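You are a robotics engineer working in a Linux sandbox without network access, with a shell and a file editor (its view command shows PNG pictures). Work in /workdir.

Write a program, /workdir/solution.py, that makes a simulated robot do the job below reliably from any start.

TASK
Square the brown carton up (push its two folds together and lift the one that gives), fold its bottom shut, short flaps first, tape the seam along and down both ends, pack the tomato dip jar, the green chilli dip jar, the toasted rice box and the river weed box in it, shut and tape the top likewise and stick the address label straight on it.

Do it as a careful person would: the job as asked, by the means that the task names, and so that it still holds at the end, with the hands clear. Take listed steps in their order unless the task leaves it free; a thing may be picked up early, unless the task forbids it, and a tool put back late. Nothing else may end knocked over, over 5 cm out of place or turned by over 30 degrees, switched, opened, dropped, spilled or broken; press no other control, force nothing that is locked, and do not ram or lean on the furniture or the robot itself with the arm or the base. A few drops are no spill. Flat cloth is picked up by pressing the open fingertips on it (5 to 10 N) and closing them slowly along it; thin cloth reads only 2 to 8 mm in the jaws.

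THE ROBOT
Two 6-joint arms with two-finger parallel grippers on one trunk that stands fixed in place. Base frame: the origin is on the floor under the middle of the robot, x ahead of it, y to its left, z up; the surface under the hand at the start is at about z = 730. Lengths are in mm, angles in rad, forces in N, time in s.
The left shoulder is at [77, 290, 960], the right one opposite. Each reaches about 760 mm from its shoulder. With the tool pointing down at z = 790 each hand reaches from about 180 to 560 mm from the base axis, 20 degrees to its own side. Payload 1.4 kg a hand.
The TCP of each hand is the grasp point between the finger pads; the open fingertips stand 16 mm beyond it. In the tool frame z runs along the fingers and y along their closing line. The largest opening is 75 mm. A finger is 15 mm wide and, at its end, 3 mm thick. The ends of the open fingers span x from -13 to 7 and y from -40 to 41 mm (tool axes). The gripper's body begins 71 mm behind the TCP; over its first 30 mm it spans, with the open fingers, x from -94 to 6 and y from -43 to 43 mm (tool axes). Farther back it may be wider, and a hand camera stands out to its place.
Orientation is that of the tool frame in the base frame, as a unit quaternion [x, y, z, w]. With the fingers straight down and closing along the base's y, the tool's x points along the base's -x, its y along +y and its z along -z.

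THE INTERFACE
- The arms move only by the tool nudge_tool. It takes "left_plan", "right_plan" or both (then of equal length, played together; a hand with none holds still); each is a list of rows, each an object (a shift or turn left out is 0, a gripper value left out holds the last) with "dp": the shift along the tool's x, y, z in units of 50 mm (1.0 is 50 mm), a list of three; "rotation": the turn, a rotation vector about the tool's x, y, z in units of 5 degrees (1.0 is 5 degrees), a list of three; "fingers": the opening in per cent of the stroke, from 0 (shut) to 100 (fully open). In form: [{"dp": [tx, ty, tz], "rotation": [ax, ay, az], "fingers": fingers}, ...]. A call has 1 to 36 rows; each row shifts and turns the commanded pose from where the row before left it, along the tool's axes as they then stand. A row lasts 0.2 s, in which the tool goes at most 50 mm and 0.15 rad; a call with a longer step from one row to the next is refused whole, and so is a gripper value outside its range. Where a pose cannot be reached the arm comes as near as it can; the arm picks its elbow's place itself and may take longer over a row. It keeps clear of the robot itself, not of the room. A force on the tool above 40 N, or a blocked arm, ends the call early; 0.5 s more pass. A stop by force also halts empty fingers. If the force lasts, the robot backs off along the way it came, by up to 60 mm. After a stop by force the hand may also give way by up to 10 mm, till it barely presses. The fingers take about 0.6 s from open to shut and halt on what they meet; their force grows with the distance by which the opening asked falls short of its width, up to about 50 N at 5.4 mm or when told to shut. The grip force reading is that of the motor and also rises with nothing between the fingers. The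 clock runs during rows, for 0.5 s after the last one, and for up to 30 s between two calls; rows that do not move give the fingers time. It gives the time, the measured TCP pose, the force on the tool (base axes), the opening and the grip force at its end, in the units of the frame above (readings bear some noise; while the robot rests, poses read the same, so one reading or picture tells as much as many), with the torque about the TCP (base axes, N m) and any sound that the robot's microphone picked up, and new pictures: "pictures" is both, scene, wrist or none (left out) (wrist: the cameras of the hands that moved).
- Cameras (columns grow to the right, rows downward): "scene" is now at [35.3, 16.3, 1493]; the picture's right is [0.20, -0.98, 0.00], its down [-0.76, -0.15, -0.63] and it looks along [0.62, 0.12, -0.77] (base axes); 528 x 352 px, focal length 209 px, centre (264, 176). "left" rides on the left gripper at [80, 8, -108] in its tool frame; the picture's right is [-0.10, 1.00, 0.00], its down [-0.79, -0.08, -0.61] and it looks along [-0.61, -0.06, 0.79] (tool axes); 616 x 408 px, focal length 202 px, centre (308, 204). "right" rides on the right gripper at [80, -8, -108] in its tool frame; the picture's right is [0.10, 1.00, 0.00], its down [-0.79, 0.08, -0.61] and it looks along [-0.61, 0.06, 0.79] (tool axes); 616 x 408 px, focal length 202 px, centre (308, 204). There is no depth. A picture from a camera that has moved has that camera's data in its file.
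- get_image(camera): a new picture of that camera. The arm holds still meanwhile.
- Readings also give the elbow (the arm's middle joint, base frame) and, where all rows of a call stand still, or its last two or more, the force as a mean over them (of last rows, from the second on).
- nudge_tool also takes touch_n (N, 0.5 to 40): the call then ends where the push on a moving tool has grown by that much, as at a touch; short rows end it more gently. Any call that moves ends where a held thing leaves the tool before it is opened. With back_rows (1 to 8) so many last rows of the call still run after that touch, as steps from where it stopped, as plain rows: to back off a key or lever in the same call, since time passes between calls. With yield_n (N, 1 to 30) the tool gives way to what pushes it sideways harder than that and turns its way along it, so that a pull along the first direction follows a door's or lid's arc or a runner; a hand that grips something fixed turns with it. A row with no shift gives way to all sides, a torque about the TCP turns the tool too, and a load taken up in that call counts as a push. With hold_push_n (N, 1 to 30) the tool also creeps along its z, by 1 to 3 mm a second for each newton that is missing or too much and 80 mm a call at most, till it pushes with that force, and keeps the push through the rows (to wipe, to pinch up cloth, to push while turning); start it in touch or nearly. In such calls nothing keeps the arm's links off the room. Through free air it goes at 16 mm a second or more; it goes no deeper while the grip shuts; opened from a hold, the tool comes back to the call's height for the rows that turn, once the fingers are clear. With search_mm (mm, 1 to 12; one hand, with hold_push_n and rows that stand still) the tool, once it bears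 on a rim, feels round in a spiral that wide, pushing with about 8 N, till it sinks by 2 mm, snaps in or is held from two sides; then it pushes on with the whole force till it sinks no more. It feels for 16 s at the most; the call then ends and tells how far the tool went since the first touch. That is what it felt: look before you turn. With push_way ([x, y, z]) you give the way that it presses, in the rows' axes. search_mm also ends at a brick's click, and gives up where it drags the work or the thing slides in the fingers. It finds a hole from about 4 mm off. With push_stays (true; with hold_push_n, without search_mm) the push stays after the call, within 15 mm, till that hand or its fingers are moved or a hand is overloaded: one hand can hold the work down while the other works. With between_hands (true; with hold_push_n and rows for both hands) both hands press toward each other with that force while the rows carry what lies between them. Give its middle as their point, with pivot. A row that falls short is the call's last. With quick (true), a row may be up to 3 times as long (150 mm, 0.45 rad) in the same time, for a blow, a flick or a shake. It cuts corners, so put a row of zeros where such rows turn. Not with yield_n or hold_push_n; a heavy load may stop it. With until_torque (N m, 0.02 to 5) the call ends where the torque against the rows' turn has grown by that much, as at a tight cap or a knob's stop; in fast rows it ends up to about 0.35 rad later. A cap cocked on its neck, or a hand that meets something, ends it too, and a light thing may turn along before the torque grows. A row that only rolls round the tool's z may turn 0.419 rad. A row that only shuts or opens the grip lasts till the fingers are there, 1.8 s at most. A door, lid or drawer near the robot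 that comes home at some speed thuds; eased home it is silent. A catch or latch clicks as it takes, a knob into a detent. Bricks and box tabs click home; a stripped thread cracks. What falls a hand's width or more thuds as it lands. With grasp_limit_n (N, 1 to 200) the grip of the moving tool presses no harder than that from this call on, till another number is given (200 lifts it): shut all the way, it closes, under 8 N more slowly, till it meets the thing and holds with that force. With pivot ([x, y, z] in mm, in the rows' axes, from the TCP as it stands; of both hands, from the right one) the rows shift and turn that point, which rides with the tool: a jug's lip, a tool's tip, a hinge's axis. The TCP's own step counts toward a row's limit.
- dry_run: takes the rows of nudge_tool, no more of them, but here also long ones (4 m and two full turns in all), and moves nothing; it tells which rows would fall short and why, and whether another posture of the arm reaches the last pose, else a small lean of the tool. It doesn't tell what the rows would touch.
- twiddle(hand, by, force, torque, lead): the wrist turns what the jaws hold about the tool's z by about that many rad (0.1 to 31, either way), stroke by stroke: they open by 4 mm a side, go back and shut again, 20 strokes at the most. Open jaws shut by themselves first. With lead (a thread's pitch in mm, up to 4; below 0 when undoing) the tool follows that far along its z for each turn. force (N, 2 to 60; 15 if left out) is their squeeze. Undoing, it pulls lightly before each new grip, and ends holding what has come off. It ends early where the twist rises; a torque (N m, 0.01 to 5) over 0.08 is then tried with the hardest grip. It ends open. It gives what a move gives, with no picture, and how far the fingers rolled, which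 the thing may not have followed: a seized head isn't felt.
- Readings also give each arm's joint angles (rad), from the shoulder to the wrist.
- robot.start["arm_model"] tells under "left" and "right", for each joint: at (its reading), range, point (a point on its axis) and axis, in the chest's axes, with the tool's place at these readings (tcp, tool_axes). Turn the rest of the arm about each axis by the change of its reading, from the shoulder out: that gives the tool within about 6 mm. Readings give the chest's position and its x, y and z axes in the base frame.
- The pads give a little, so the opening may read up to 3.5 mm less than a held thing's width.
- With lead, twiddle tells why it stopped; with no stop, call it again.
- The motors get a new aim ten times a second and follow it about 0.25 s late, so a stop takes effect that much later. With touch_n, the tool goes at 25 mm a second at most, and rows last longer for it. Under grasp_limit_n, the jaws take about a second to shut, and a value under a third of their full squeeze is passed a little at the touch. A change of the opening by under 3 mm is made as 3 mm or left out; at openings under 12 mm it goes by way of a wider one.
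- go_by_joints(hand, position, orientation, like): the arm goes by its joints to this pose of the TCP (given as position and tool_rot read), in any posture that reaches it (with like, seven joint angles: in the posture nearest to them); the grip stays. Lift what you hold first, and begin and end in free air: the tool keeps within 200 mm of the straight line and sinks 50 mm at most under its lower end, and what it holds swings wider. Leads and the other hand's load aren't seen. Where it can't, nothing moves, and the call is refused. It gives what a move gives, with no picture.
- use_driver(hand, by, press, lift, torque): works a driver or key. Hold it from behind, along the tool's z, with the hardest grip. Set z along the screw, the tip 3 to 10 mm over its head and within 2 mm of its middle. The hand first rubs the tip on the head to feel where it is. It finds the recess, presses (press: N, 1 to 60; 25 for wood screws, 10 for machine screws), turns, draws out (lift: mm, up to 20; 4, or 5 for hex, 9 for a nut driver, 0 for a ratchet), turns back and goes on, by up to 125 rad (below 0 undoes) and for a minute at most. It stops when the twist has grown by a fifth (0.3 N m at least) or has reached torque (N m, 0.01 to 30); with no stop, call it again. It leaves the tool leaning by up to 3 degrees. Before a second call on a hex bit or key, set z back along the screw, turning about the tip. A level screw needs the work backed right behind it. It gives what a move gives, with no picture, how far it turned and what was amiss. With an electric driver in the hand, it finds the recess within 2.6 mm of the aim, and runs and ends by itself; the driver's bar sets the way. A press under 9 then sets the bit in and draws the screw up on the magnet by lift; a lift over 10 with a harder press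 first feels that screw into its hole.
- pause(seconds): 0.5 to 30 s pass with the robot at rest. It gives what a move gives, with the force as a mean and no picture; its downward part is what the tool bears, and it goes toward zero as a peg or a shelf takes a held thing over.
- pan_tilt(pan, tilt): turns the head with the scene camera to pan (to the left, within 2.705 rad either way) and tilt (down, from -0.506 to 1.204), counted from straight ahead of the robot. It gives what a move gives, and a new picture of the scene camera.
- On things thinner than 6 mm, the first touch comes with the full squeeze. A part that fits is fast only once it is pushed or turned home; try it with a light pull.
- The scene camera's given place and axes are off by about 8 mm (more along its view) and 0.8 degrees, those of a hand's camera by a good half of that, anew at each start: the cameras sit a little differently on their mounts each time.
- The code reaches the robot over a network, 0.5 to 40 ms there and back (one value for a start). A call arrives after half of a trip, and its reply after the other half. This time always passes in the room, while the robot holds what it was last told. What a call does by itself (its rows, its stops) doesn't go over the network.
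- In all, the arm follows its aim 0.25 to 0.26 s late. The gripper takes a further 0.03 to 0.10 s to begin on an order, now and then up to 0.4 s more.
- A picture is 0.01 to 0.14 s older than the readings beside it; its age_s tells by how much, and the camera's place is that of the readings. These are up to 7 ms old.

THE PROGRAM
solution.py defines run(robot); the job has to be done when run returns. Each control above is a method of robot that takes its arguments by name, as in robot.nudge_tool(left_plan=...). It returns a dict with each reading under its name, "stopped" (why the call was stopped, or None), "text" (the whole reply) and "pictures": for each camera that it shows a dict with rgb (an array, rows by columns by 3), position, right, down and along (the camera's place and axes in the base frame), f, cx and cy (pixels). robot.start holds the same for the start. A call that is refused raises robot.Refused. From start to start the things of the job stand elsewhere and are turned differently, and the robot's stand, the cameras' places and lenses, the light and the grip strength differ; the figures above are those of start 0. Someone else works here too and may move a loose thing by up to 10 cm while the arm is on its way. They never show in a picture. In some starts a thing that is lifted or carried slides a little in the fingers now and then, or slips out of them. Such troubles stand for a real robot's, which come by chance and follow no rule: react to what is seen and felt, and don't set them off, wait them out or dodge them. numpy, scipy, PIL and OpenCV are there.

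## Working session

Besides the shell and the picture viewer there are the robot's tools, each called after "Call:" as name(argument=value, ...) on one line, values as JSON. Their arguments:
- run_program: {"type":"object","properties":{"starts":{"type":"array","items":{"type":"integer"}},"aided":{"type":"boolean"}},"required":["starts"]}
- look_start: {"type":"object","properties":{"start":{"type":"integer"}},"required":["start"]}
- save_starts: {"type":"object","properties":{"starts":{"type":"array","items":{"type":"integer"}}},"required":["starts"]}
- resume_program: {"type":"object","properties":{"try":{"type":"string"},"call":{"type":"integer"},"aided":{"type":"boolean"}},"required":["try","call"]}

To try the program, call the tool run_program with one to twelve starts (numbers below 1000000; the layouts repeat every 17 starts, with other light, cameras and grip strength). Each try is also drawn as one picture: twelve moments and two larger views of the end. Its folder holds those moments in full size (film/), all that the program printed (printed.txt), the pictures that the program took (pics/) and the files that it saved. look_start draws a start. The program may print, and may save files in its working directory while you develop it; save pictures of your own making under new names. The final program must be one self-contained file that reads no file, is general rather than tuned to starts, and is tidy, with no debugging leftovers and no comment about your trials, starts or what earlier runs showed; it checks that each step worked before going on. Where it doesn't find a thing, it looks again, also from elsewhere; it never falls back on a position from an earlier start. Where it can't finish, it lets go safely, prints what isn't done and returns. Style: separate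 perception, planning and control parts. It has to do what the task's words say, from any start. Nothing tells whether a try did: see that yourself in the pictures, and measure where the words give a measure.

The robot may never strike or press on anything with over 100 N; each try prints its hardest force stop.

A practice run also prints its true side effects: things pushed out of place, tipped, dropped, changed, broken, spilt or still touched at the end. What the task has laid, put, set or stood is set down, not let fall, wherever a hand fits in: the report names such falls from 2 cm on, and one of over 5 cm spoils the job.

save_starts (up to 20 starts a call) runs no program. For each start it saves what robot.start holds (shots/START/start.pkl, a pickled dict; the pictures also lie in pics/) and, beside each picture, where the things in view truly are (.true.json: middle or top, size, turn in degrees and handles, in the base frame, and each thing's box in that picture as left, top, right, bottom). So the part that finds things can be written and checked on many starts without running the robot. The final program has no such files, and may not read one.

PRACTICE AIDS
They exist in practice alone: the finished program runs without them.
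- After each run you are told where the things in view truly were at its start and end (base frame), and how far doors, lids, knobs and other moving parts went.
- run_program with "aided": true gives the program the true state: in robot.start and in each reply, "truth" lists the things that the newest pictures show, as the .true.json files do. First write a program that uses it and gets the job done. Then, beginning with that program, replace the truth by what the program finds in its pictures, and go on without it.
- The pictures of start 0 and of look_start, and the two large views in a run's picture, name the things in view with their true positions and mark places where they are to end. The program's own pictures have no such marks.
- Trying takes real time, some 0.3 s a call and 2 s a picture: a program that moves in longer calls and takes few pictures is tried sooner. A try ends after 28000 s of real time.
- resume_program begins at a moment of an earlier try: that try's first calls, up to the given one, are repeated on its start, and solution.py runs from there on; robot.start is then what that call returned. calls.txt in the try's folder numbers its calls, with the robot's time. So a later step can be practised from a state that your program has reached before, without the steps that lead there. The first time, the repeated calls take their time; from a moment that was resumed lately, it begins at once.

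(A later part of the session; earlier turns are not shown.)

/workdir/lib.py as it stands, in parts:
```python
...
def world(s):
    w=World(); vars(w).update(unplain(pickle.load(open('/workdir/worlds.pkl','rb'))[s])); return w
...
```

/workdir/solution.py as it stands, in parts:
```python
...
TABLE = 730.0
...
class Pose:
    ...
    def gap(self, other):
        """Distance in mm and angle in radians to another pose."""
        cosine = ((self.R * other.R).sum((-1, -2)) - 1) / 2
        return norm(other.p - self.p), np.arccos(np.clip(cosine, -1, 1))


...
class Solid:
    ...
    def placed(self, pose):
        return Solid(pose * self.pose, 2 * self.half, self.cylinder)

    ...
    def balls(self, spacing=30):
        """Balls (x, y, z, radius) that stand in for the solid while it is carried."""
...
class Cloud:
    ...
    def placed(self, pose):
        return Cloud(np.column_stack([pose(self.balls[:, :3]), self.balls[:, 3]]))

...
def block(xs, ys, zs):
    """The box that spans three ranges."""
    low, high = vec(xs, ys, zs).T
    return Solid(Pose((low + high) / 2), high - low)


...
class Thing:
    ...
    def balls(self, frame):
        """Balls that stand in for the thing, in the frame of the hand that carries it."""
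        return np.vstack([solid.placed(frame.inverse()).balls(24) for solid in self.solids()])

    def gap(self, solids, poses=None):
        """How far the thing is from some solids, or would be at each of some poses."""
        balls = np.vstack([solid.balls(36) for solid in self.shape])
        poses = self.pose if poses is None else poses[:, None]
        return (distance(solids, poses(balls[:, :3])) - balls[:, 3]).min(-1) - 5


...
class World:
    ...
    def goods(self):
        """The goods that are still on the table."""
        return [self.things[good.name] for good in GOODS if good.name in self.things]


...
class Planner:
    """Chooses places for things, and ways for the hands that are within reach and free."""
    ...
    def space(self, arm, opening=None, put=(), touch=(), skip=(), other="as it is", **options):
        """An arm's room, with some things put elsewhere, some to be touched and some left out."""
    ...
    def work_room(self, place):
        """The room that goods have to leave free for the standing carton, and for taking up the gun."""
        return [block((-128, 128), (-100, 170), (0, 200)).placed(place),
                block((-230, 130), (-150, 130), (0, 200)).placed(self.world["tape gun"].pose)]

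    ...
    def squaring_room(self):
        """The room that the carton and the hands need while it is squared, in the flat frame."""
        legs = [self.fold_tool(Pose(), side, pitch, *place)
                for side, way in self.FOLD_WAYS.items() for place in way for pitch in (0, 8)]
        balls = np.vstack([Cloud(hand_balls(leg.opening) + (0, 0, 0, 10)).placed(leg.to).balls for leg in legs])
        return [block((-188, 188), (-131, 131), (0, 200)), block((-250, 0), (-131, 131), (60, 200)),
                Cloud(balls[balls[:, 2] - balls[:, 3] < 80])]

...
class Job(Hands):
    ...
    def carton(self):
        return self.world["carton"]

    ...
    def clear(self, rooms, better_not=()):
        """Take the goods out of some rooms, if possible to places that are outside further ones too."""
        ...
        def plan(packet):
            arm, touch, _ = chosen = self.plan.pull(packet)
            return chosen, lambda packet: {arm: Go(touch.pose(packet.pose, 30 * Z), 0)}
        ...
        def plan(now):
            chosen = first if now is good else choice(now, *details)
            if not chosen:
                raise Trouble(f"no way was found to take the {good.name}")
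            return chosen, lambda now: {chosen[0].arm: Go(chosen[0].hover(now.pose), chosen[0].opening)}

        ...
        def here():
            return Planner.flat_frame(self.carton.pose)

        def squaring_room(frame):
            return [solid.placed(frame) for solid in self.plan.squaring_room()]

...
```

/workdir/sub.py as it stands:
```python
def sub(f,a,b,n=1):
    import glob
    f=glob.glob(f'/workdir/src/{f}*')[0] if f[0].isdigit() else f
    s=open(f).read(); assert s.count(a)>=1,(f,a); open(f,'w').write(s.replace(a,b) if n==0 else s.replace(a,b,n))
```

```bash
cd /workdir && cat > /tmp/e.py <<'E'
import sys; sys.path.insert(0,'/workdir')
from sub import sub
sub('36','''space = self.space(self.right, 0, skip=[carton.name])''','''space = self.space(self.right, 0, skip=[carton.name], other=self.left.balls() if self.left.busy else None)''')
sub('35','''    FAR_ROOM = block((545, 900), (-700, -10), (TABLE, TABLE + 200))
''','')
sub('35','''        return [block((-128, 128), (-100, 170), (0, 200)).placed(place),
                block((-230, 130), (-150, 130), (0, 200)).placed(self.world["tape gun"].pose)]
''','''        return [block((-128, 128), (-100, 150), (0, 200)).placed(place),
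                block((-230, 130), (-150, 130), (0, 200)).placed(self.world["tape gun"].pose), *self.far_room(place)]

    @staticmethod
    def far_room(place):
        """The room in which goods would be out of reach behind the standing carton."""
        return [block((545, 900), (-700, -10), (TABLE, TABLE + 200)), block((-128, 128), (90, 170), (0, 200)).placed(place)]
''')
sub('60','''        work_room = [*self.plan.work_room(self.place), Planner.FAR_ROOM]
''','''        work_room, far_room = self.plan.work_room(self.place), self.plan.far_room(self.place)
''')
sub('60','''                far = any(good.gap([Planner.FAR_ROOM]) < 0 for good in self.world.goods())
                return far and self.clear([Planner.FAR_ROOM, *squaring_room(here())], work_room)''','''                far = any(good.gap(far_room) < 0 for good in self.world.goods())
                return far and self.clear(far_room + squaring_room(here()), work_room)''')
sub('60','''self.clear([*self.plan.work_room(self.place), Planner.FAR_ROOM])''','''self.clear(self.plan.work_room(self.place))''')
E
python /tmp/e.py && grep -n "FAR_ROOM\|work_room" src/*.py | cut -c1-150; cat src/38_packing.py src/64_packing.py; cat > mkall.sh <<'E'
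cat src/*.py devh.py x.py > solution.py
(python fake.py 0 2 4 6 8 10 12 14 16 > /tmp/f1.txt 2>&1 &  python fake.py 1 3 5 7 9 11 13 15 > /tmp/f2.txt 2>&1; wait)
sort -n /tmp/f1.txt /tmp/f2.txt | cut -c1-150
E
chmod +x mkall.sh; grep -n "os.chdir\|os.replace" fake.py | cut -c1-160
```

```text
src/35_plans.py:117:    def work_room(self, place):
src/37_taping.py:71:        gap = gun.gap([*self.world.solids("table", gun.name), self.work_room(self.place_of(self.world["carton"]))[0]], goals)
src/60_job.py:115:        work_room, far_room = self.plan.work_room(self.place), self.plan.far_room(self.place)
src/60_job.py:120:                return far and self.clear(far_room + squaring_room(here()), work_room)
src/60_job.py:122:            self.clear(Planner.swept_room(here(), goal, haste) + squaring_room(goal), work_room)
src/60_job.py:268:        self.clear(self.plan.work_room(self.place))
src/64_packing.py:14:                self.get_at(good, self.plan.work_room(self.place))


class PackingPlanner(TapingPlanner):
    """Plans how the right hand puts the goods into the carton. They keep to the left, out of the right flap's sweep.

    A slot is a place on the carton's floor, and the place over which the good is lowered."""
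    SLOTS = {"tomato dip jar": ((-77, 46), (-67, 40)), "green chilli dip jar": ((-77, -28), (-67, -24)),
             "toasted rice box": ((-4, 43), (1, 38)), "river weed box": ((-7, -14), (1, -14))}
    DESCENT = ((195, 20), (140, 12), (95, 4), (50, 0), (8, 0))

    def way_in(self, good, goal):
        """A good's poses from over the carton down to its goal, which is in the frame of the carton's floor.

        High up, the hand cannot point straight down, so the good leans toward the robot at first."""
        floor, aside = self.world["carton"].floor(), np.diff(self.SLOTS[good.name], axis=0)[0]
        return [floor * Pose(goal.p + (*aside, height), rx(lean) @ goal.R) for height, lean in self.DESCENT] + [floor * goal]

    def packing_grips(self, good):
        """The grip that fits best into the carton, in each of a good's like turns, and the good's goal with each.

        The hand tilts to lift its camera over the left flap, and leans away from the long wall. The flaps give a little."""
        carton, (x, y), (half_width, _, half_height) = self.world["carton"], self.SLOTS[good.name][0], good.shape[0].half
        jar = isinstance(good, Jar)
        tilt, along, lean, yaw = grid((3, 6, 9, 12, 15), (0,) if jar else range(-16, 5, 4), range(-8, 13, 4),
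                                      range(-30, 31, 10) if jar else (0,))
        grips = Pose(np.column_stack([0 * along, along, 0 * along + 2 * half_height - 1]), down(90, -tilt))
        goals = Pose(np.column_stack([0 * lean + x, 0 * lean + y, half_width * np.abs(sin(lean))]), rx(np.sign(y) * lean) @ rz(yaw - 90))
        giving = carton.folded({(wall, "top"): -9 for wall in Carton.HINGE})
        space = self.space(self.right, 45, skip=[carton.name, good.name], other=None)
        space.solids += [panel.placed(carton.pose) for (_, end), panel in giving.panels().items() if end != "bottom"]
        space.solids += [solid.placed(carton.floor()) for packed in self.world.packed for solid in packed.solids()]
        way = [pose * grips for pose in self.way_in(good, goals)]
        wrist = Space(self.right.model, 45, [], carton.solids(), free_balls=len(hand_balls(0)))
        demands = [Demand(space, way[:-1], 16, 0.15), Demand(space, way[-1:], 3, 0.15), Demand(wrist, way[-1:], 28, 0.15)]
        row = choose(f"pack the {good.name}", demands, np.abs(lean) / 100 - along / 300 + tilt / 200)
        turns = Pose(R=rz(np.arange(0, 360, 20 if jar else 180)))
        return turns * grips[row], goals[row] * turns.inverse()

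    def packing(self, good):
        """The hold and the goal for a good, or None if it cannot be taken in that way where it is."""
        grips, goals = self.packing_grips(good)
        options = [(score, Hold(self.right, grips[row], opening, 70), goals[row]) for opening, penalty in self.openings(good)
                   for row, score in ranked([self.pick_demand(good, self.right, good.pose * grips, opening)], penalty)
                   if score > 0.15]
        return best_of(options, "take a good") if options else None

    def staging(self, good):
        """A hold on a good, and a pose on the table from which the right hand can pack it. None if there is none."""
        grips, _ = self.packing_grips(good)
        spots, costs = self.free_spots(good, (), ())
        near = norm((spots.p - self.right.model.chain.base)[:, :2]) < 510
        poses = spots[near][:, None] * grips
        demand = self.pick_demand(good, self.right, Pose(poses.p.reshape(-1, 3), poses.R.reshape(-1, 3, 3)), self.openings(good)[1][0])
        merit = demand.merits().reshape(-1, len(grips.p)).max(1)
        return self.carry(good, spots[near], np.where(merit > 0.5, costs[near] - 1.5 * merit, np.inf))

    # ---------------------------------------------------------------- packing

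    def pack(self, name):
        """Put a good into the carton, by way of a place nearer to the right hand if it cannot take it where it is."""
        good = self.locate(self.world[name])
        for _ in range(6):
            if self.carton.contains(good):
                return self.world.pack(good)
            fetched = self.fetch(good, self.plan.packing)
            if fetched:
                self.put_in(*fetched)
            elif not self.carry(good, self.plan.staging):
                self.get_at(good, self.plan.work_room(self.place))
            good = self.world[name]
        raise Trouble(f"the {name} is not in the carton")

    def put_in(self, arm, goal):
        """Lower the good that a hand holds to its goal on the carton's floor, and look at it there."""
        good, hold = arm.holds
        self.go(arm, self.plan.way_in(good, goal)[0] * hold.pose)
        self.rig.settle(arm)
        self.eyes.check_grip(arm)
        floor = self.locate(self.carton, arm, spread=Carton.LOOSE).floor()
        way = [pose * hold.pose for pose in self.plan.way_in(good, goal)]
        self.move(arm, way[0])
        for pose in way[1:-1]:
            self.rig.settle(arm, within=1.5, tries=2)
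            self.move(arm, pose, speed=70)
        self.move(arm, way[-1].moved(4 * Z), speed=30)
        arm.unload()
        self.move(arm, Go())
        self.rig.grip(arm, good.GIRTH + 10)
        arm.holds = arm.held = None
        self.move(arm, [way[-1].moved(30 * Z), *way[2::-1]], speed=110)
        self.locate(self.world.put(good.at(floor * Pose(goal.p * (1, 1, 0), rz(heading(goal.R[:, 0]))))), arm)
3:os.makedirs('/tmp/fk',exist_ok=True); os.chdir('/tmp/fk')
38:    L=o.getvalue().strip().split('\n'); os.replace('log.txt',f'/tmp/fk/log{S}.txt'); os.replace('snaps.pkl',f'/tmp/fk/snaps{S}.pkl')
```

```bash
cd /workdir && sed -i "s#os.makedirs('/tmp/fk',exist_ok=True); os.chdir('/tmp/fk')#D=f'/tmp/fk/w{os.getpid()%7}_{sys.argv[1] if len(sys.argv)>1 else 0}'; os.makedirs(D,exist_ok=True); os.chdir(D)#" fake.py && export OMP_NUM_THREADS=1 OPENBLAS_NUM_THREADS=1 && sed -i '1i export OMP_NUM_THREADS=1 OPENBLAS_NUM_THREADS=1' mkall.sh && time ./mkall.sh
```

```text
0 28s ok calls 588
1 26s ok calls 610
2 8s [157] !! tape1 Trouble('no way was found to turn the tape gun') tape:2918 take_gun:2905 approach:2411 approach:2902 <lambda>:2918 gun_turn_for:18
3 25s ok calls 620
4 15s [132] !! square Trouble('the table could not be cleared') square_up:2635 make_room:2610 clear:2559
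5 22s ok calls 616
6 23s ok calls 591
7 25s ok calls 605
8 19s ok calls 629
9 23s ok calls 598
10 26s ok calls 609
11 31s ok calls 634
12 33s ok calls 629
13 22s ok calls 618
14 30s ok calls 652
15 26s ok calls 616
16 24s ok calls 676
real	3m27.187s
user	6m20.618s
sys	0m20.119s
```

Call:
run_program(starts=[5,1], aided=true)

```text
start 5: the program ran to its end; ended at 896 s after 704 calls; force stops 0; side effects: none; picture: runs/110_start5/film.png
truly, at the start (base frame, mm): brown carton middle [442.0, -131.0, 732.0], turned -83.0 degrees; tomato dip jar middle [474.0, 133.0, 763.0], turned -75.0 degrees; brown carton inside top [400.0, -136.0, 808.0], turned -83.0 degrees; green chilli dip jar middle [381.0, 132.0, 763.0], turned -157.0 degrees; toasted rice box middle [627.0, 25.0, 750.0], turned 73.0 degrees; river weed box middle [582.0, 121.0, 747.0], turned -123.0 degrees; address label middle [736.0, 132.0, 805.0], turned -97.0 degrees; brown carton left bottom flap middle [356.0, -112.0, 738.0], turned to 0.0 degrees (shut 90.0, open 0.0); brown carton front bottom flap middle [356.0, -142.0, 732.0], turned to 0.0 degrees (shut 90.0, open 0.0); brown carton left wall middle [438.0, -101.0, 738.0], turned to 2.0 degrees (shut 90.0, open 0.0); brown carton back bottom flap middle [376.0, -291.0, 741.0], turned to 0.0 degrees (shut 90.0, open 0.0); black die middle [516.0, 440.0, 742.0], turned -90.0 degrees; brass die middle [516.0, 360.0, 742.0], turned -90.0 degrees; brown carton back wall middle [461.0, -280.0, 741.0], turned to 178.0 degrees (shut 90.0, open 0.0); brown carton left top flap middle [520.0, -91.0, 738.0], turned to 0.0 degrees (shut 90.0, open 0.0); brown carton front top flap middle [528.0, -120.0, 732.0], turned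 to 0.0 degrees (shut 90.0, open 0.0)
truly, at the end (base frame, mm): brown carton middle [556.0, -83.0, 780.0], turned -49.0 degrees; brown carton inside top [497.0, -133.0, 738.0], turned -49.0 degrees; toasted rice box middle [654.0, 47.0, 750.0], turned 72.0 degrees; river weed box middle [582.0, 121.0, 747.0], turned -123.0 degrees; address label middle [736.0, 132.0, 805.0], turned -97.0 degrees; black die middle [516.0, 440.0, 742.0], turned -90.0 degrees; brass die middle [516.0, 360.0, 742.0], turned -90.0 degrees; copper die middle [516.0, 280.0, 742.0], turned -90.0 degrees
truly, parts that move: brown carton left bottom flap turns from 90 (shut) to 0 (open) degrees: 0 at the start, 0 to 106.5 on the way, 89.8 at the end; brown carton front bottom flap turns from 90 (shut) to 0 (open) degrees: 0 at the start, -1.9 to 90.3 on the way, 90.1 at the end; brown carton left wall turns from 90 (shut) to 0 (open) degrees: 2 at the start, 2 to 135 on the way, 89.8 at the end; brown carton back bottom flap turns from 90 (shut) to 0 (open) degrees: 0 at the start, -25.4 to 90.3 on the way, 90.1 at the end; brown carton back wall turns from 90 (shut) to 0 (open) degrees: 178 at the start, 45 to 178 on the way, 90.2 at the end; brown carton left top flap turns from 90 (shut) to 0 (open) degrees: 0 at the start, -0.1 to 0 on the way, -0.1 at the end; brown carton front top flap turns from 90 (shut) to 0 (open) degrees: 0 at the start, -12.5 to 4.9 on the way, 0.1 at the end; brown carton back top flap turns from 90 (shut) to 0 (open) degrees: 0 at the start, -0.4 to 2.1 on the way, -0.4 at the end
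Trouble with the step 'pack the green chilli dip jar': the green chilli dip jar was not found
Trouble with the step 'pack the green chilli dip jar': the green chilli dip jar was not found
Trouble with the step 'pack the green chilli dip jar': the green chilli dip jar was not found
Trouble with the step 'pack the green chilli dip jar': the green chilli dip jar was not found
[704] undone ['pack the green chilli dip jar', 'pack the toasted rice box', 'pack the river weed box', 'fold its top', 'tape its top', 'lay the label on it', 'press the label on']
calls 704

start 1: the program ran to its end; ended at 644 s after 499 calls; force stops 0; side effects: none; picture: runs/110_start1/film.png
truly, at the start (base frame, mm): brown carton middle [456.0, -158.0, 732.0], turned -71.0 degrees; tomato dip jar middle [393.0, 34.0, 763.0], turned -55.0 degrees; brown carton inside top [416.0, -172.0, 808.0], turned -71.0 degrees; green chilli dip jar middle [379.0, 140.0, 763.0], turned -137.0 degrees; toasted rice box middle [542.0, 31.0, 750.0], turned -97.0 degrees; river weed box middle [504.0, 117.0, 747.0], turned -79.0 degrees; address label middle [646.0, 74.0, 805.0], turned -97.0 degrees; brown carton left bottom flap middle [368.0, -156.0, 738.0], turned to 0.0 degrees (shut 90.0, open 0.0); brown carton front bottom flap middle [375.0, -186.0, 732.0], turned to 0.0 degrees (shut 90.0, open 0.0); brown carton left wall middle [446.0, -129.0, 738.0], turned to 2.0 degrees (shut 90.0, open 0.0); black die middle [466.0, 390.0, 742.0], turned -90.0 degrees; brown carton back bottom flap middle [424.0, -328.0, 741.0], turned to 0.0 degrees (shut 90.0, open 0.0); brown carton left top flap middle [524.0, -102.0, 738.0], turned to 0.0 degrees (shut 90.0, open 0.0);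 brass die middle [466.0, 310.0, 742.0], turned -90.0 degrees; brown carton front top flap middle [538.0, -129.0, 732.0], turned to 0.0 degrees (shut 90.0, open 0.0); brown carton back wall middle [505.0, -299.0, 741.0], turned to 178.0 degrees (shut 90.0, open 0.0)
truly, at the end (base frame, mm): brown carton middle [450.0, -197.0, 854.0], turned -37.0 degrees; tomato dip jar middle [358.0, -341.0, 763.0], turned -55.0 degrees; brown carton inside top [496.0, -136.0, 896.0], turned -37.0 degrees; green chilli dip jar middle [379.0, 140.0, 763.0], turned -137.0 degrees; toasted rice box middle [364.0, 55.0, 750.0], turned -37.0 degrees; river weed box middle [504.0, 117.0, 747.0], turned -79.0 degrees; address label middle [646.0, 74.0, 805.0], turned -97.0 degrees; black die middle [466.0, 390.0, 742.0], turned -90.0 degrees; brass die middle [466.0, 310.0, 742.0], turned -90.0 degrees; copper die middle [466.0, 230.0, 742.0], turned -90.0 degrees; noodle press base middle [518.0, 580.0, 818.0], turned -90.0 degrees; wing nut middle [561.0, 390.0, 740.0], turned -90.0 degrees; wing nut middle [561.0, 315.0, 740.0], turned -90.0 degrees
truly, parts that move: brown carton left bottom flap turns from 90 (shut) to 0 (open) degrees: 0 at the start, 0 to 105.8 on the way, 89.9 at the end; brown carton front bottom flap turns from 90 (shut) to 0 (open) degrees: 0 at the start, 0 to 90.3 on the way, 90.2 at the end; brown carton left wall turns from 90 (shut) to 0 (open) degrees: 2 at the start, 2 to 135 on the way, 89.9 at the end; brown carton back bottom flap turns from 90 (shut) to 0 (open) degrees: 0 at the start, -26.5 to 90.3 on the way, 90.2 at the end; brown carton left top flap turns from 90 (shut) to 0 (open) degrees: 0 at the start, 0 to 0 on the way, 0 at the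 end; brown carton front top flap turns from 90 (shut) to 0 (open) degrees: 0 at the start, -0.1 to 12.3 on the way, 0.8 at the end; brown carton back wall turns from 90 (shut) to 0 (open) degrees: 178 at the start, 45 to 178 on the way, 90.1 at the end; brown carton back top flap turns from 90 (shut) to 0 (open) degrees: 0 at the start, -0.3 to 1.8 on the way, -0.2 at the end
Trouble with the step 'square the carton up': no free way for the arm was found
Trouble with the step 'tape its bottom': the tape on the bottom has a gap
Trouble with the step 'tape its bottom': no way was found to lead the tape gun
Trouble with the step 'tape its bottom': no way was found to lead the tape gun
Trouble with the step 'tape its bottom': no way was found to lead the tape gun
[499] undone ['tape its bottom', 'turn it over', 'pack the tomato dip jar', 'pack the green chilli dip jar', 'pack the toasted rice box', 'pack the river weed box', 'fold its top', 'tape its top', 'lay the label on it', 'press the label on']
calls 499
```

```bash
cd /workdir; for s in 5 1; do grep -E "STOP|==|!!|find|share|>>" runs/110_start$s/log.txt | grep -v "rip\|picture" | cut -c1-230 > /tmp/l$s.txt; done; wc -l /tmp/l5.txt /tmp/l1.txt; grep -n "==" /tmp/l5.txt; sed -n '/== up2/,$p' /tmp/l5.txt | head -40
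```

```text
   87 /tmp/l5.txt
   48 /tmp/l1.txt
  135 total
1:[55] == survey
11:[165] == square
16:[200] == up1
28:[302] == fold1
38:[442] == tape1
43:[489] == up2
50:[548] == tomato
[489] == up2
[490] find [] tomato [457. 169. 730.] yaw 1 | moved [ 1.  0. -0.] | TRUE [([461.0, 169.0, 763.0], -76.0, 0)]
[492] find ['left'] tomato [456. 169. 730.] yaw 2 | moved [-1. -0. -0.] | TRUE [([461.0, 169.0, 763.0], -76.0, 0)]
[511] find ['left'] tomato [395.  48. 730.] yaw 31 | moved [ 1. -1. -0.] | TRUE [([401.0, 50.0, 763.0], -46.0, 0)]
[515] find ['right'] tomato [396.  50. 730.] yaw 31 | moved [ 1.  2. -0.] | TRUE [([401.0, 50.0, 763.0], -46.0, 0)]
[533] find ['right'] carton [ 492. -131.  779.] yaw -50 Y[ -0.  -1. 100.] sh 90 Fb=90 Rb=90 Bb=90 Lb=90 | moved [ 0. -1. -0.] | TRUE carton [ 498. -132.  780.] yaw -50 Y[  0.   0. 100.] sh 90 Fb=90 Bb=90 Lb=90
[548] find ['right'] tomato [476. -48. 737.] yaw 150 | moved [-2. -5. -0.] | TRUE [([480.0, -46.0, 770.0], 73.0, 0)]
[548] == tomato
[549] find [] green  [377. 131. 730.] yaw -1 | moved [ 0. -1. -0.] | TRUE [([381.0, 132.0, 763.0], -157.0, 0)]
[552] find ['right'] green  [375. 133. 730.] yaw -1 | moved [-2.  2. -0.] | TRUE [([381.0, 132.0, 763.0], -157.0, 0)]
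[570] find ['right'] carton [ 493. -131.  779.] yaw -50 Y[ -0.  -1. 100.] sh 90 Fb=90 Rb=90 Bb=90 Lb=90 | moved [1. 1. 0.] | TRUE carton [ 498. -132.  780.] yaw -50 Y[  0.   0. 100.] sh 90 Bb=90 Lb=90
[587] find ['right'] None | moved None | TRUE [([426.0, -94.0, 770.0], 16.0, 0)]
[589] find [] None | moved None | TRUE [([426.0, -94.0, 770.0], 16.0, 0)]
[592] find ['right'] None | moved None | TRUE [([426.0, -94.0, 770.0], 16.0, 0)]
[595] find ['right'] None | moved None | TRUE [([426.0, -94.0, 770.0], 16.0, 0)]
[599] find ['left'] None | moved None | TRUE []
[602] find ['left'] None | moved None | TRUE []
[603] !! chilli Trouble('the green chilli dip jar was not found') pack:3001 put_in:3025 locate:2401
[609] find [] carton [ 492. -133.  779.] yaw -49 Y[ -1.  -1. 100.] sh 90 Fb=90 Rb=90 Rt=-3 Bb=90 Bt=3 Lb=90 | moved [-2. -2. -0.] | TRUE None
[611] find [] None | moved None | TRUE []
[612] find [] None | moved None | TRUE []
[615] find ['right'] None | moved None | TRUE [([426.0, -94.0, 770.0], 16.0, 0)]
[618] find ['right'] None | moved None | TRUE []
[622] find ['left'] None | moved None | TRUE []
[625] find ['left'] None | moved None | TRUE []
[626] !! chilli Trouble('the green chilli dip jar was not found') pack:2995 locate:2401
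[633] find [] carton [ 491. -133.  779.] yaw -49 Y[ -1.  -2. 100.] sh 90 Fb=90 Rb=90 Rt=-3 Bb=90 Bt=4 Lb=90 | moved [-0. -0.  0.] | TRUE None
[635] find [] None | moved None | TRUE []
[636] find [] None | moved None | TRUE []
[639] find ['right'] None | moved None | TRUE [([426.0, -94.0, 770.0], 16.0, 0)]
[642] find ['right'] None | moved None | TRUE []
[646] find ['left'] None | moved None | TRUE []
[649] find ['left'] None | moved None | TRUE []
[650] !! chilli Trouble('the green chilli dip jar was not found') pack:2995 locate:2401
[656] find [] carton [ 491. -133.  779.] yaw -49 Y[ -2.  -2. 100.] sh 90 Fb=90 Rb=90 Rt=-3 Bb=90 Bt=4 Lb=90 | moved [-0. -0.  0.] | TRUE None
[658] find [] None | moved None | TRUE []
[659] find [] None | moved None | TRUE []
[662] find ['right'] None | moved None | TRUE [([426.0, -94.0, 770.0], 16.0, 0)]
[665] find ['right'] None | moved None | TRUE []
[669] find ['left'] None | moved None | TRUE []
```

```bash
cd /workdir && grep "==\|!!" /tmp/l1.txt; sed -n '/== fold1/,$p' /tmp/l1.txt | head -32
```

```text
[56] == survey
[123] !! square Trouble('no free way for the arm was found') square_up:2636 square:2664 approach:2415 go:2377 route:1169 route_with:1186 grow_trees:1225
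[181] == square
[215] == up1
[311] == fold1
[441] !! tape1 Trouble('the tape on the bottom has a gap') tape:2928 check_tape:2943
[450] !! tape1 Trouble('no way was found to lead the tape gun') tape:2916 wrapped:3312 stroke:1806 choose:1281 best_of:1276
[459] !! tape1 Trouble('no way was found to lead the tape gun') tape:2916 wrapped:3312 stroke:1806 choose:1281 best_of:1276
[468] !! tape1 Trouble('no way was found to lead the tape gun') tape:2916 wrapped:3312 stroke:1806 choose:1281 best_of:1276
[311] == fold1
[314] find ['right'] tape g [ 553. -499.  730.] yaw 8 | moved [-5.  1.  0.] | TRUE [([561.0, -496.0, 759.0], 7.0, 0)]
[333] find ['right'] tape g [ 531. -510.  730.] yaw 30 | moved [1. 1. 0.] | TRUE [([539.0, -507.0, 759.0], 30.0, 0)]
[335] find ['right'] tape g [ 533. -509.  730.] yaw 30 | moved [2. 2. 0.] | TRUE [([539.0, -507.0, 759.0], 30.0, 0)]
[349] find ['left'] carton [ 460. -140.  854.] yaw -52 Y[  -2.   -1. -100.] sh 90 Fb=48 Rb=86 Rt=-3 Bb=46 Bt=-5 Lb=77 | moved [2. 2. 0.] | TRUE carton [ 462. -139.  854.] yaw -52 Y[  -0.    0. -100.] sh 90 Fb=48 Rb=87 Bb=46 Lb=87
[422]    >> heard: snap
[439] find ['right'] tape g [ 530. -511.  730.] yaw 30 | moved [-1. -0.  0.] | TRUE [([537.0, -508.0, 759.0], 30.0, 0)]
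[441] plan taped_share 0.0s 0.39473684210526316
[441] !! tape1 Trouble('the tape on the bottom has a gap') tape:2928 check_tape:2943
[449] find [] carton [ 497. -138.  854.] yaw -37 Y[  -0.   -1. -100.] sh 90 Fb=90 Rb=90 Rt=-5 Bb=90 Bt=-3 Lb=90 | moved [ 1. -1.  0.] | TRUE None
[450] !! tape1 Trouble('no way was found to lead the tape gun') tape:2916 wrapped:3312 stroke:1806 choose:1281 best_of:1276
[458] find [] carton [ 496. -138.  854.] yaw -37 Y[  -0.   -0. -100.] sh 90 Fb=90 Rb=90 Rt=-7 Bb=90 Lb=90 | moved [-1. -1.  0.] | TRUE None
[459] !! tape1 Trouble('no way was found to lead the tape gun') tape:2916 wrapped:3312 stroke:1806 choose:1281 best_of:1276
[467] find [] carton [ 497. -138.  854.] yaw -37 Y[  -0.   -0. -100.] sh 90 Fb=90 Rb=90 Rt=-8 Bb=90 Lb=90 | moved [-1. -1.  0.] | TRUE None
[468] !! tape1 Trouble('no way was found to lead the tape gun') tape:2916 wrapped:3312 stroke:1806 choose:1281 best_of:1276
[476] find [] carton [ 497. -138.  854.] yaw -37 Y[  -0.    0. -100.] sh 90 Fb=90 Rb=90 Rt=-10 Bb=90 Lb=90 | moved [-0. -1.  0.] | TRUE None
[479] find ['right'] tape g [ 531. -510.  730.] yaw 31 | moved [ 1.  1. -0.] | TRUE [([537.0, -508.0, 759.0], 30.0, 0)]
[496] find ['right'] tape g [ 552. -501.  730.] yaw 8 | moved [-1. -2.  0.] | TRUE [([560.0, -498.0, 759.0], 7.0, 0)]
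```

```bash
cd /workdir && sed -n '/^\[349\] find/,/^\[441\] !!/p' runs/110_start1/log.txt | grep -v "rip" | cut -c1-170; ls runs/110_start1/pics | tail -22 | grep png | tr '\n' ' '
```

```text
[349] find ['left'] carton [ 460. -140.  854.] yaw -52 Y[  -2.   -1. -100.] sh 90 Fb=48 Rb=86 Rt=-3 Bb=46 Bt=-5 Lb=77 | moved [2. 2. 0.] | TRUE carton [ 462. -139.  854.]
[350]      L [422. -89. 985.] lag[-1. -0. -3.] w74.7
[351]      L [422. -90. 982.] lag[-1.  0. -0.] w74.7
[352]      L [420. -88. 962.] lag[ 1. -1.  6.] p[-0.  0.  0.] F[ 2. -2.  2.] w74.7
[353]      L [421. -90. 949.] lag[ 0.  0. -0.] p[-0.  0.  1.] F[ 0. -1. -1.] w74.7
[354]      L [422. -90. 943.] lag[-1.  0. -8.] p[-0.  0.  1.] F[-1.  1.  0.] w74.7
[355]      L [424. -94. 938.] lag[-4.  5. -9.] p[ 0. -0. -0.] F[1. 1. 1.] w69.8
[356]      L [424. -94. 931.] lag[-4.  4. -7.] p[ 0. -0. -2.] F[ 0. -0.  4.] w57.7
[357]      L [425. -94. 931.] lag[ -4.   4. -14.] p[ 0.  0. -2.] F[ 0. -1.  5.] w45.9
[358]      L [426. -93. 927.] lag[ -5.   4. -11.] p[ 0. -0. -4.] F[ 1. -1.  6.] w45.6
[359]      L [426. -94. 921.] lag[-5.  4. -8.] p[ 0. -0. -6.] F[ 1. -1.  7.] w40.6
[360]      L [426. -94. 913.] lag[-5.  5. -6.] p[ 0. -0. -7.] F[ 0. -2.  7.] w32.2
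[361]      L [426. -93. 912.] lag[-5.  4. -5.] p[ 0. -0. -8.] F[-3.  1.  7.] w24.5
[362]      L [426. -93. 912.] lag[-5.  4. -5.] p[  0.   0. -10.] F[-0.  0.  9.] w24.5 J0.11@3
[363]      R [ 602. -290. 1029.] lag[-1. -2.  4.] w21.7
[364]      R [ 601. -291. 1035.] lag[ 0.  0. -2.] w21.7
[365]      R [ 601. -291. 1035.] lag[ 0. -0. -2.] w21.7
[366]      R [ 601. -291. 1034.] lag[ 0.  0. -1.] w21.7
[369]      L [426. -94. 912.] lag[-5.  5. -5.] p[  0.   0. -10.] F[ 0. -1. 11.] w24.5 J0.11@3 R [ 600. -294. 1038.] lag[ 0.  2. -5.] w21.7
[370]      L [425. -94. 912.] lag[-4.  5. -5.] p[  0.   0. -10.] F[-0.  0. 10.] w24.5 J0.11@3 R [ 585. -273. 1035.] lag[ 0.  1. -2.] w21.7
[371]      L [425. -94. 912.] lag[-4.  5. -5.] p[  0.  -0. -10.] F[-1.  1. 10.] w24.5 R [ 586. -273. 1034.] lag[-0.  0. -1.] p[-0.  0.  0.] F[-1. -0. -5.] w21.7
[372]      L [426. -94. 912.] lag[-5.  5. -5.] p[  0.  -1. -10.] F[ 1.  0. 10.] w24.5 R [ 586. -273. 1036.] lag[-1.  1. -3.] p[-1.  1.  0.] F[ 2. -2. -4.] w21.7
[373]      L [425. -94. 912.] lag[-4.  5. -5.] p[  1.  -1. -10.] F[-1.  1. 10.] w24.5 R [ 587. -274. 1036.] lag[-1.  1. -3.] p[-1.  1.  0.] F[ 3. -3. -4.] w21.7
[374]      L [424. -95. 912.] lag[-3.  6. -5.] p[  1.  -1. -10.] F[-1.  1. 11.] w24.5 R [ 587. -274. 1036.] lag[-1.  2. -3.] p[-1.  2.  0.] F[ 3. -2. -4.] w21.7
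[375]      L [424. -94. 911.] lag[-3.  5. -4.] p[  1.  -2. -10.] F[-2.  2. 10.] w24.5 R [ 587. -274. 1036.] lag[-1.  2. -3.] p[-2.  2.  0.] F[ 3. -3. -4.] w21.7
[376]      L [424. -94. 911.] lag[-3.  4. -4.] p[  1.  -2. -10.] F[-3.  3.  9.] w24.5 R [ 587. -275. 1036.] lag[-1.  2. -3.] p[-2.  3.  0.] F[ 1. -2. -5.] w21.7
[377]      L [424. -94. 911.] lag[-3.  5. -4.] p[  2.  -2. -10.] F[-1.  2.  9.] w24.5 R [ 587. -275. 1036.] lag[-2.  2. -3.] p[-2.  3.  0.] F[ 1. -2. -5.] w21.7 J0.12@4
[378]      L [423. -94. 911.] lag[-2.  5. -4.] p[  2.  -2. -10.] F[-2.  3. 10.] w24.5 R [ 587. -275. 1036.] lag[-2.  2. -3.] p[-3.  3.  0.] F[ 4. -4. -3.] w21.7 J0.13@4
[379]      L [423. -93. 911.] lag[-3.  4. -4.] p[  2.  -3. -10.] F[-2.  3. 10.] w24.5 R [ 587. -275. 1036.] lag[-2.  3. -3.] p[-3.  4.  0.] F[ 3. -3. -4.] w21.7 J0.14@4
[380]      L [422. -94. 911.] lag[-2.  5. -4.] p[  2.  -3. -10.] F[-2.  1. 12.] w24.5 R [ 588. -275. 1037.] lag[-2.  3. -4.] p[-3.  4.  0.] F[ 6. -5. -4.] w21.7 J0.16@4
[381]      L [422. -94. 910.] lag[-2.  5. -3.] p[  2.  -3. -10.] F[-2.  3. 12.] w24.5 R [ 587. -275. 1061.] lag[-1.  3. -4.] p[-3.  4.  0.] F[ 4. -4. -4.] w21.7 J0.16@4
[382]      L [422. -94. 911.] lag[-2.  5. -4.] p[  2.  -3. -10.] F[-2.  2. 10.] w24.5 R [ 587. -276. 1085.] lag[-1.  3. -5.] p[-3.  4.  0.] F[ 2. -4. -6.] w21.7 J0.16@4
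[383]      L [424. -93. 911.] lag[-3.  4. -4.] p[  2.  -2. -10.] F[-4.  4.  9.] w24.5 R [ 586. -275. 1085.] lag[-1.  3. -5.] p[-3.  3.  0.] F[ 7. -5. -1.] w21.7 J0.13@4
[384]      L [423. -94. 911.] lag[-2.  5. -4.] p[  1.  -2. -10.] F[-1.  1. 10.] w24.5 R [ 585. -274. 1084.] lag[ 0.  2. -4.] p[-2.  3.  0.] F[ 2. -2. -3.] w21.7
[385]      L [425. -94. 912.] lag[-4.  5. -5.] p[  1.  -1. -10.] F[-2.  2. 11.] w24.5 R [ 585. -273. 1081.] lag[ 0.  1. -1.] p[-1.  2.  0.] F[-2.  0. -6.] w21.7
[386]      L [425. -94. 912.] lag[-4.  5. -5.] p[  0.  -1. -10.] F[-2.  1. 10.] w24.5 R [ 585. -273. 1081.] lag[ 1.  0. -1.] p[-1.  1.  0.] F[-0. -1. -5.] w21.7
[387]      L [425. -94. 913.] lag[-5.  5. -6.] p[  0.   0. -10.] F[-1. -0. 10.] w24.5 R [ 584. -273. 1080.] lag[ 1.  0. -0.] w21.7
[388]      L [426. -94. 913.] lag[-5.  5. -6.] p[  0.   0. -10.] F[ 0. -1.  9.] w24.5 J0.11@3 R [ 586. -275. 1120.] lag[ 1.  1. -3.] w21.7
[389]      L [426. -94. 913.] lag[-5.  5. -6.] p[  0.   0. -10.] F[ 0.  0. 10.] w24.5 J0.11@3 R [ 567. -250. 1119.] lag[ 0.  0. -2.] w21.7
[390]      L [426. -94. 913.] lag[-5.  5. -6.] p[  0.   0. -10.] F[ 0. -0. 10.] w24.5 J0.11@3 R [ 568. -250. 1105.] lag[0. 0. 1.] w21.7
[391]      L [426. -94. 913.] lag[-5.  5. -6.] p[  0.  -0. -10.] F[ 0.  0. 10.] w24.5 J0.11@3 R [ 568. -252. 1103.] lag[-0.  2.  3.] p[-0.  0. -2.] F[-2.  0. -4.] w21.7
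[392]      L [426. -94. 913.] lag[-5.  5. -6.] p[  0.  -0. -10.] F[-0. -1.  9.] w24.5 J0.11@3 R [ 568. -253. 1104.] lag[-0.  3.  2.] p[-0.  0. -5.] F[1. 0. 2.] w21.7
[393]      L [426. -94. 913.] lag[-5.  5. -6.] p[  0.  -0. -10.] F[-0. -1. 10.] w24.5 J0.11@3 R [ 568. -252. 1103.] lag[-1.  2.  3.] p[-0.  0. -8.] F[-2.  1.  0.] w21.7
[394]      L [426. -94. 913.] lag[-5.  5. -6.] p[  0.  -0. -10.] F[-1. -0. 10.] w24.2 J0.11@3 R [ 547. -223. 1110.] lag[-7.  8. -0.] p[-0.  0. -8.] F[ 2. -1.  4.] w21.7
[395]      L [426. -94. 913.] lag[-5.  5. -6.] p[  0.  -0. -10.] F[-1.  0. 11.] w24.2 J0.11@3 R [ 510. -175. 1113.] lag[-3.  3. -0.] p[-0.  0. -8.] F[ 3. -1.  4.] w21.7
[396]      L [424. -94. 910.] lag[-2.  3. -1.] p[ 0. -0. -6.] F[0. 1. 7.] w24.2
[397]      L [424. -92. 908.] lag[-0. -0.  3.] p[ 0. -0. -3.] F[-2.  2.  4.] w24.2
[398]      L [423. -94. 909.] lag[ 3. -0.  4.] w24.2
[399]      L [425. -94. 935.] lag[ 1. -1.  7.] w24.2
[400]      L [236. 431. 982.] lag[-0.  0.  3.] w24.2
[402]      R [ 445.  -95. 1115.] lag[-2.  3. -2.] p[-0.  0. -8.] F[2. 0. 4.] w21.7
[403]      R [ 380.  -17. 1095.] lag[ 1.  4. -1.] p[-0.  0. -8.] F[-0. -0.  5.] w21.7
[404]      R [ 347.   26. 1075.] lag[ 0.  3. -2.] p[-0.  0. -8.] F[-0. -3.  2.] w21.7
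[405]      R [ 325.   54. 1055.] lag[-0.  4. -0.] p[-0.  1. -8.] F[ 1. -1.  2.] w21.7
[406]      R [ 324.   56. 1054.] lag[-0.  3. -1.] p[-0.  0. -5.] F[ 1. -1. -0.] w21.7
[407]      R [ 324.   56. 1054.] lag[-1.  3. -1.] p[-0.  0. -2.] F[-1. -3. -3.] w21.7
[408]      R [ 324.   57. 1055.] lag[-1.  3. -2.] w21.7
[409]      R [ 300.   89. 1047.] lag[-1.  1. -4.] w21.7
[410]      R [ 295.   95. 1007.] lag[-1.  2. -7.] w21.7
[410] plan steadying 0.3s Touch([ 50. -50.   0.] z[ -8. -97. -24.] x[-100.    6.    7.])
[411]      L [457. -69. 932.] lag[-1. -0.  0.] w0.0
[412]      L [458. -69. 905.] lag[-2. -1.  3.] p[-0. -0. -2.] F[0. 0. 2.] w0.0
[413]      L [457. -69. 904.] lag[-1. -0.  3.] p[ 0.  0. -2.] F[-0.  0.  2.] w0.0 R [ 296.   93. 1005.] lag[-0.  1. -5.] w21.7
[414]      L [458. -69. 905.] lag[-1. -0.  2.] p[-0.  1. -4.] F[1. 0. 3.] w0.0 R [ 297.   92. 1004.] lag[-1.  2. -4.] p[ 1. -1. -0.] F[-1.  1. -4.] w21.7
[415]      L [458. -69. 906.] lag[-2. -0.  1.] p[-1.  1. -5.] F[ 0. -0.  5.] w0.0 R [ 297.   88. 1001.] lag[-1.  6. -1.] p[ 1. -2. -0.] F[-2.  1. -4.] w21.7
[416]      L [458. -69. 907.] lag[-2. -1.  0.] p[-1.  2. -7.] F[ 2. -2.  6.] w0.0 R [ 299.   84. 1001.] lag[-3. 10. -0.] p[ 2. -3. -0.] F[-1. -1. -5.] w21.7
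[417]      L [459. -69. 909.] lag[-3. -1. -2.] p[-2.  2. -8.] F[ 2. -1. 10.] w0.0 R [ 300.   83. 1000.] lag[-4. 12. -0.] p[ 3. -3. -0.] F[-2.  1. -4.] w21.7
[418]      L [459. -69. 909.] lag[-3. -0. -2.] p[ -2.   3. -10.] F[ 1. -2. 10.] w0.0 R [ 300.   83. 1001.] lag[-4. 11. -1.] p[ 3. -4. -1.] F[-4.  3. -3.] w21.7
[419]      L [459. -69. 910.] lag[-3. -1. -2.] p[ -2.   3. -10.] F[ 3. -1. 11.] w0.0 R [304.  77. 985.] lag[-3. 11.  2.] p[ 3. -4. -1.] F[-4.  5. -3.] w21.7
[420]      L [459. -69. 910.] lag[-3. -1. -2.] p[ -2.   3. -10.] F[ 2. -2. 11.] w0.0 R [308.  70. 969.] lag[-2. 11.  6.] p[ 3. -4. -1.] F[-3.  4. -4.] w21.7
[421]      L [459. -68. 908.] lag[-3. -2. -0.] p[-2.  2. -7.] F[ 2. -2.  9.] w0.0 R [331.  42. 996.] lag[-4. 13.  8.] p[ 2. -3. -2.] F[-2.  2. -5.] w21.7
[422]    >> heard: snap
[422]      L [459. -68. 908.] lag[-3. -1. -0.] p[-2.  2. -7.] F[ 3. -2.  9.] w0.0 R [ 349.   19. 1021.] lag[-2. 11.  4.] p[ 2. -3. -1.] F[-4.  3. -4.] w21.7
[423]      L [457. -68. 906.] lag[-1. -1.  1.] p[-1.  2. -6.] F[ 0. -1.  7.] w0.0 R [ 354.   19. 1025.] lag[-2.  5. -1.] p[ 2. -2. -1.] F[-1.  1. -4.] w21.7
[424]      L [458. -68. 906.] lag[-2. -1.  1.] p[-1.  1. -4.] F[ 1. -1.  4.] w0.0 R [ 357.   19. 1028.] lag[-1. -1. -3.] p[ 1. -1. -0.] F[-1.  2. -4.] w21.7
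[425]      L [457. -69. 904.] lag[-0. -1.  3.] p[ 0.  0. -2.] F[ 1. -1.  2.] w0.0 R [ 360.   17. 1029.] lag[ 1. -6. -5.] w21.7
[426]      L [457. -69. 905.] lag[ 0.  0. -1.] w0.0
[427]      L [456. -68. 932.] lag[ 1. -1.  2.] w0.0
[428]      L [238. 434. 986.] lag[-3. -3. -1.] w0.0
[429]      R [ 336.   41. 1036.] lag[ 0.  3. -2.] w21.7
[430]      R [ 494. -557.  776.] lag[-2.  4. -3.] w21.7
[432]      R [ 491. -553.  775.] lag[-0.  1. -2.] w21.7
[433]      R [ 492. -553.  775.] lag[-0.  1. -2.] w21.7
[434]      R [ 491. -553.  771.] lag[0. 0. 2.] w21.7
[435]      R [ 492. -553.  741.] lag[-1.  1. -1.] w21.7
[436]      R [ 493. -552.  742.] lag[-2. -0.  2.] w21.7
[437]      R [ 493. -552.  742.] lag[-1. -0.  2.] w54.9
[438]      R [ 462. -568.  802.] lag[ 1. -0.  3.] w54.9
[439] find ['right'] tape g [ 530. -511.  730.] yaw 30 | moved [-1. -0.  0.] | TRUE [([537.0, -508.0, 759.0], 30.0, 0)]
[440]      R [ 132. -567.  985.] lag[-0.  2. -0.] w54.9
[441] plan taped_share 0.0s 0.39473684210526316
[441] !! tape1 Trouble('the tape on the bottom has a gap') tape:2928 check_tape:2943
493_scene.png 494_scene.png 495_scene.png 502_scene.png 503_scene.png 504_scene.png 511_scene.png 512_scene.png 513_scene.png 515_right.png 532_right.png 
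```

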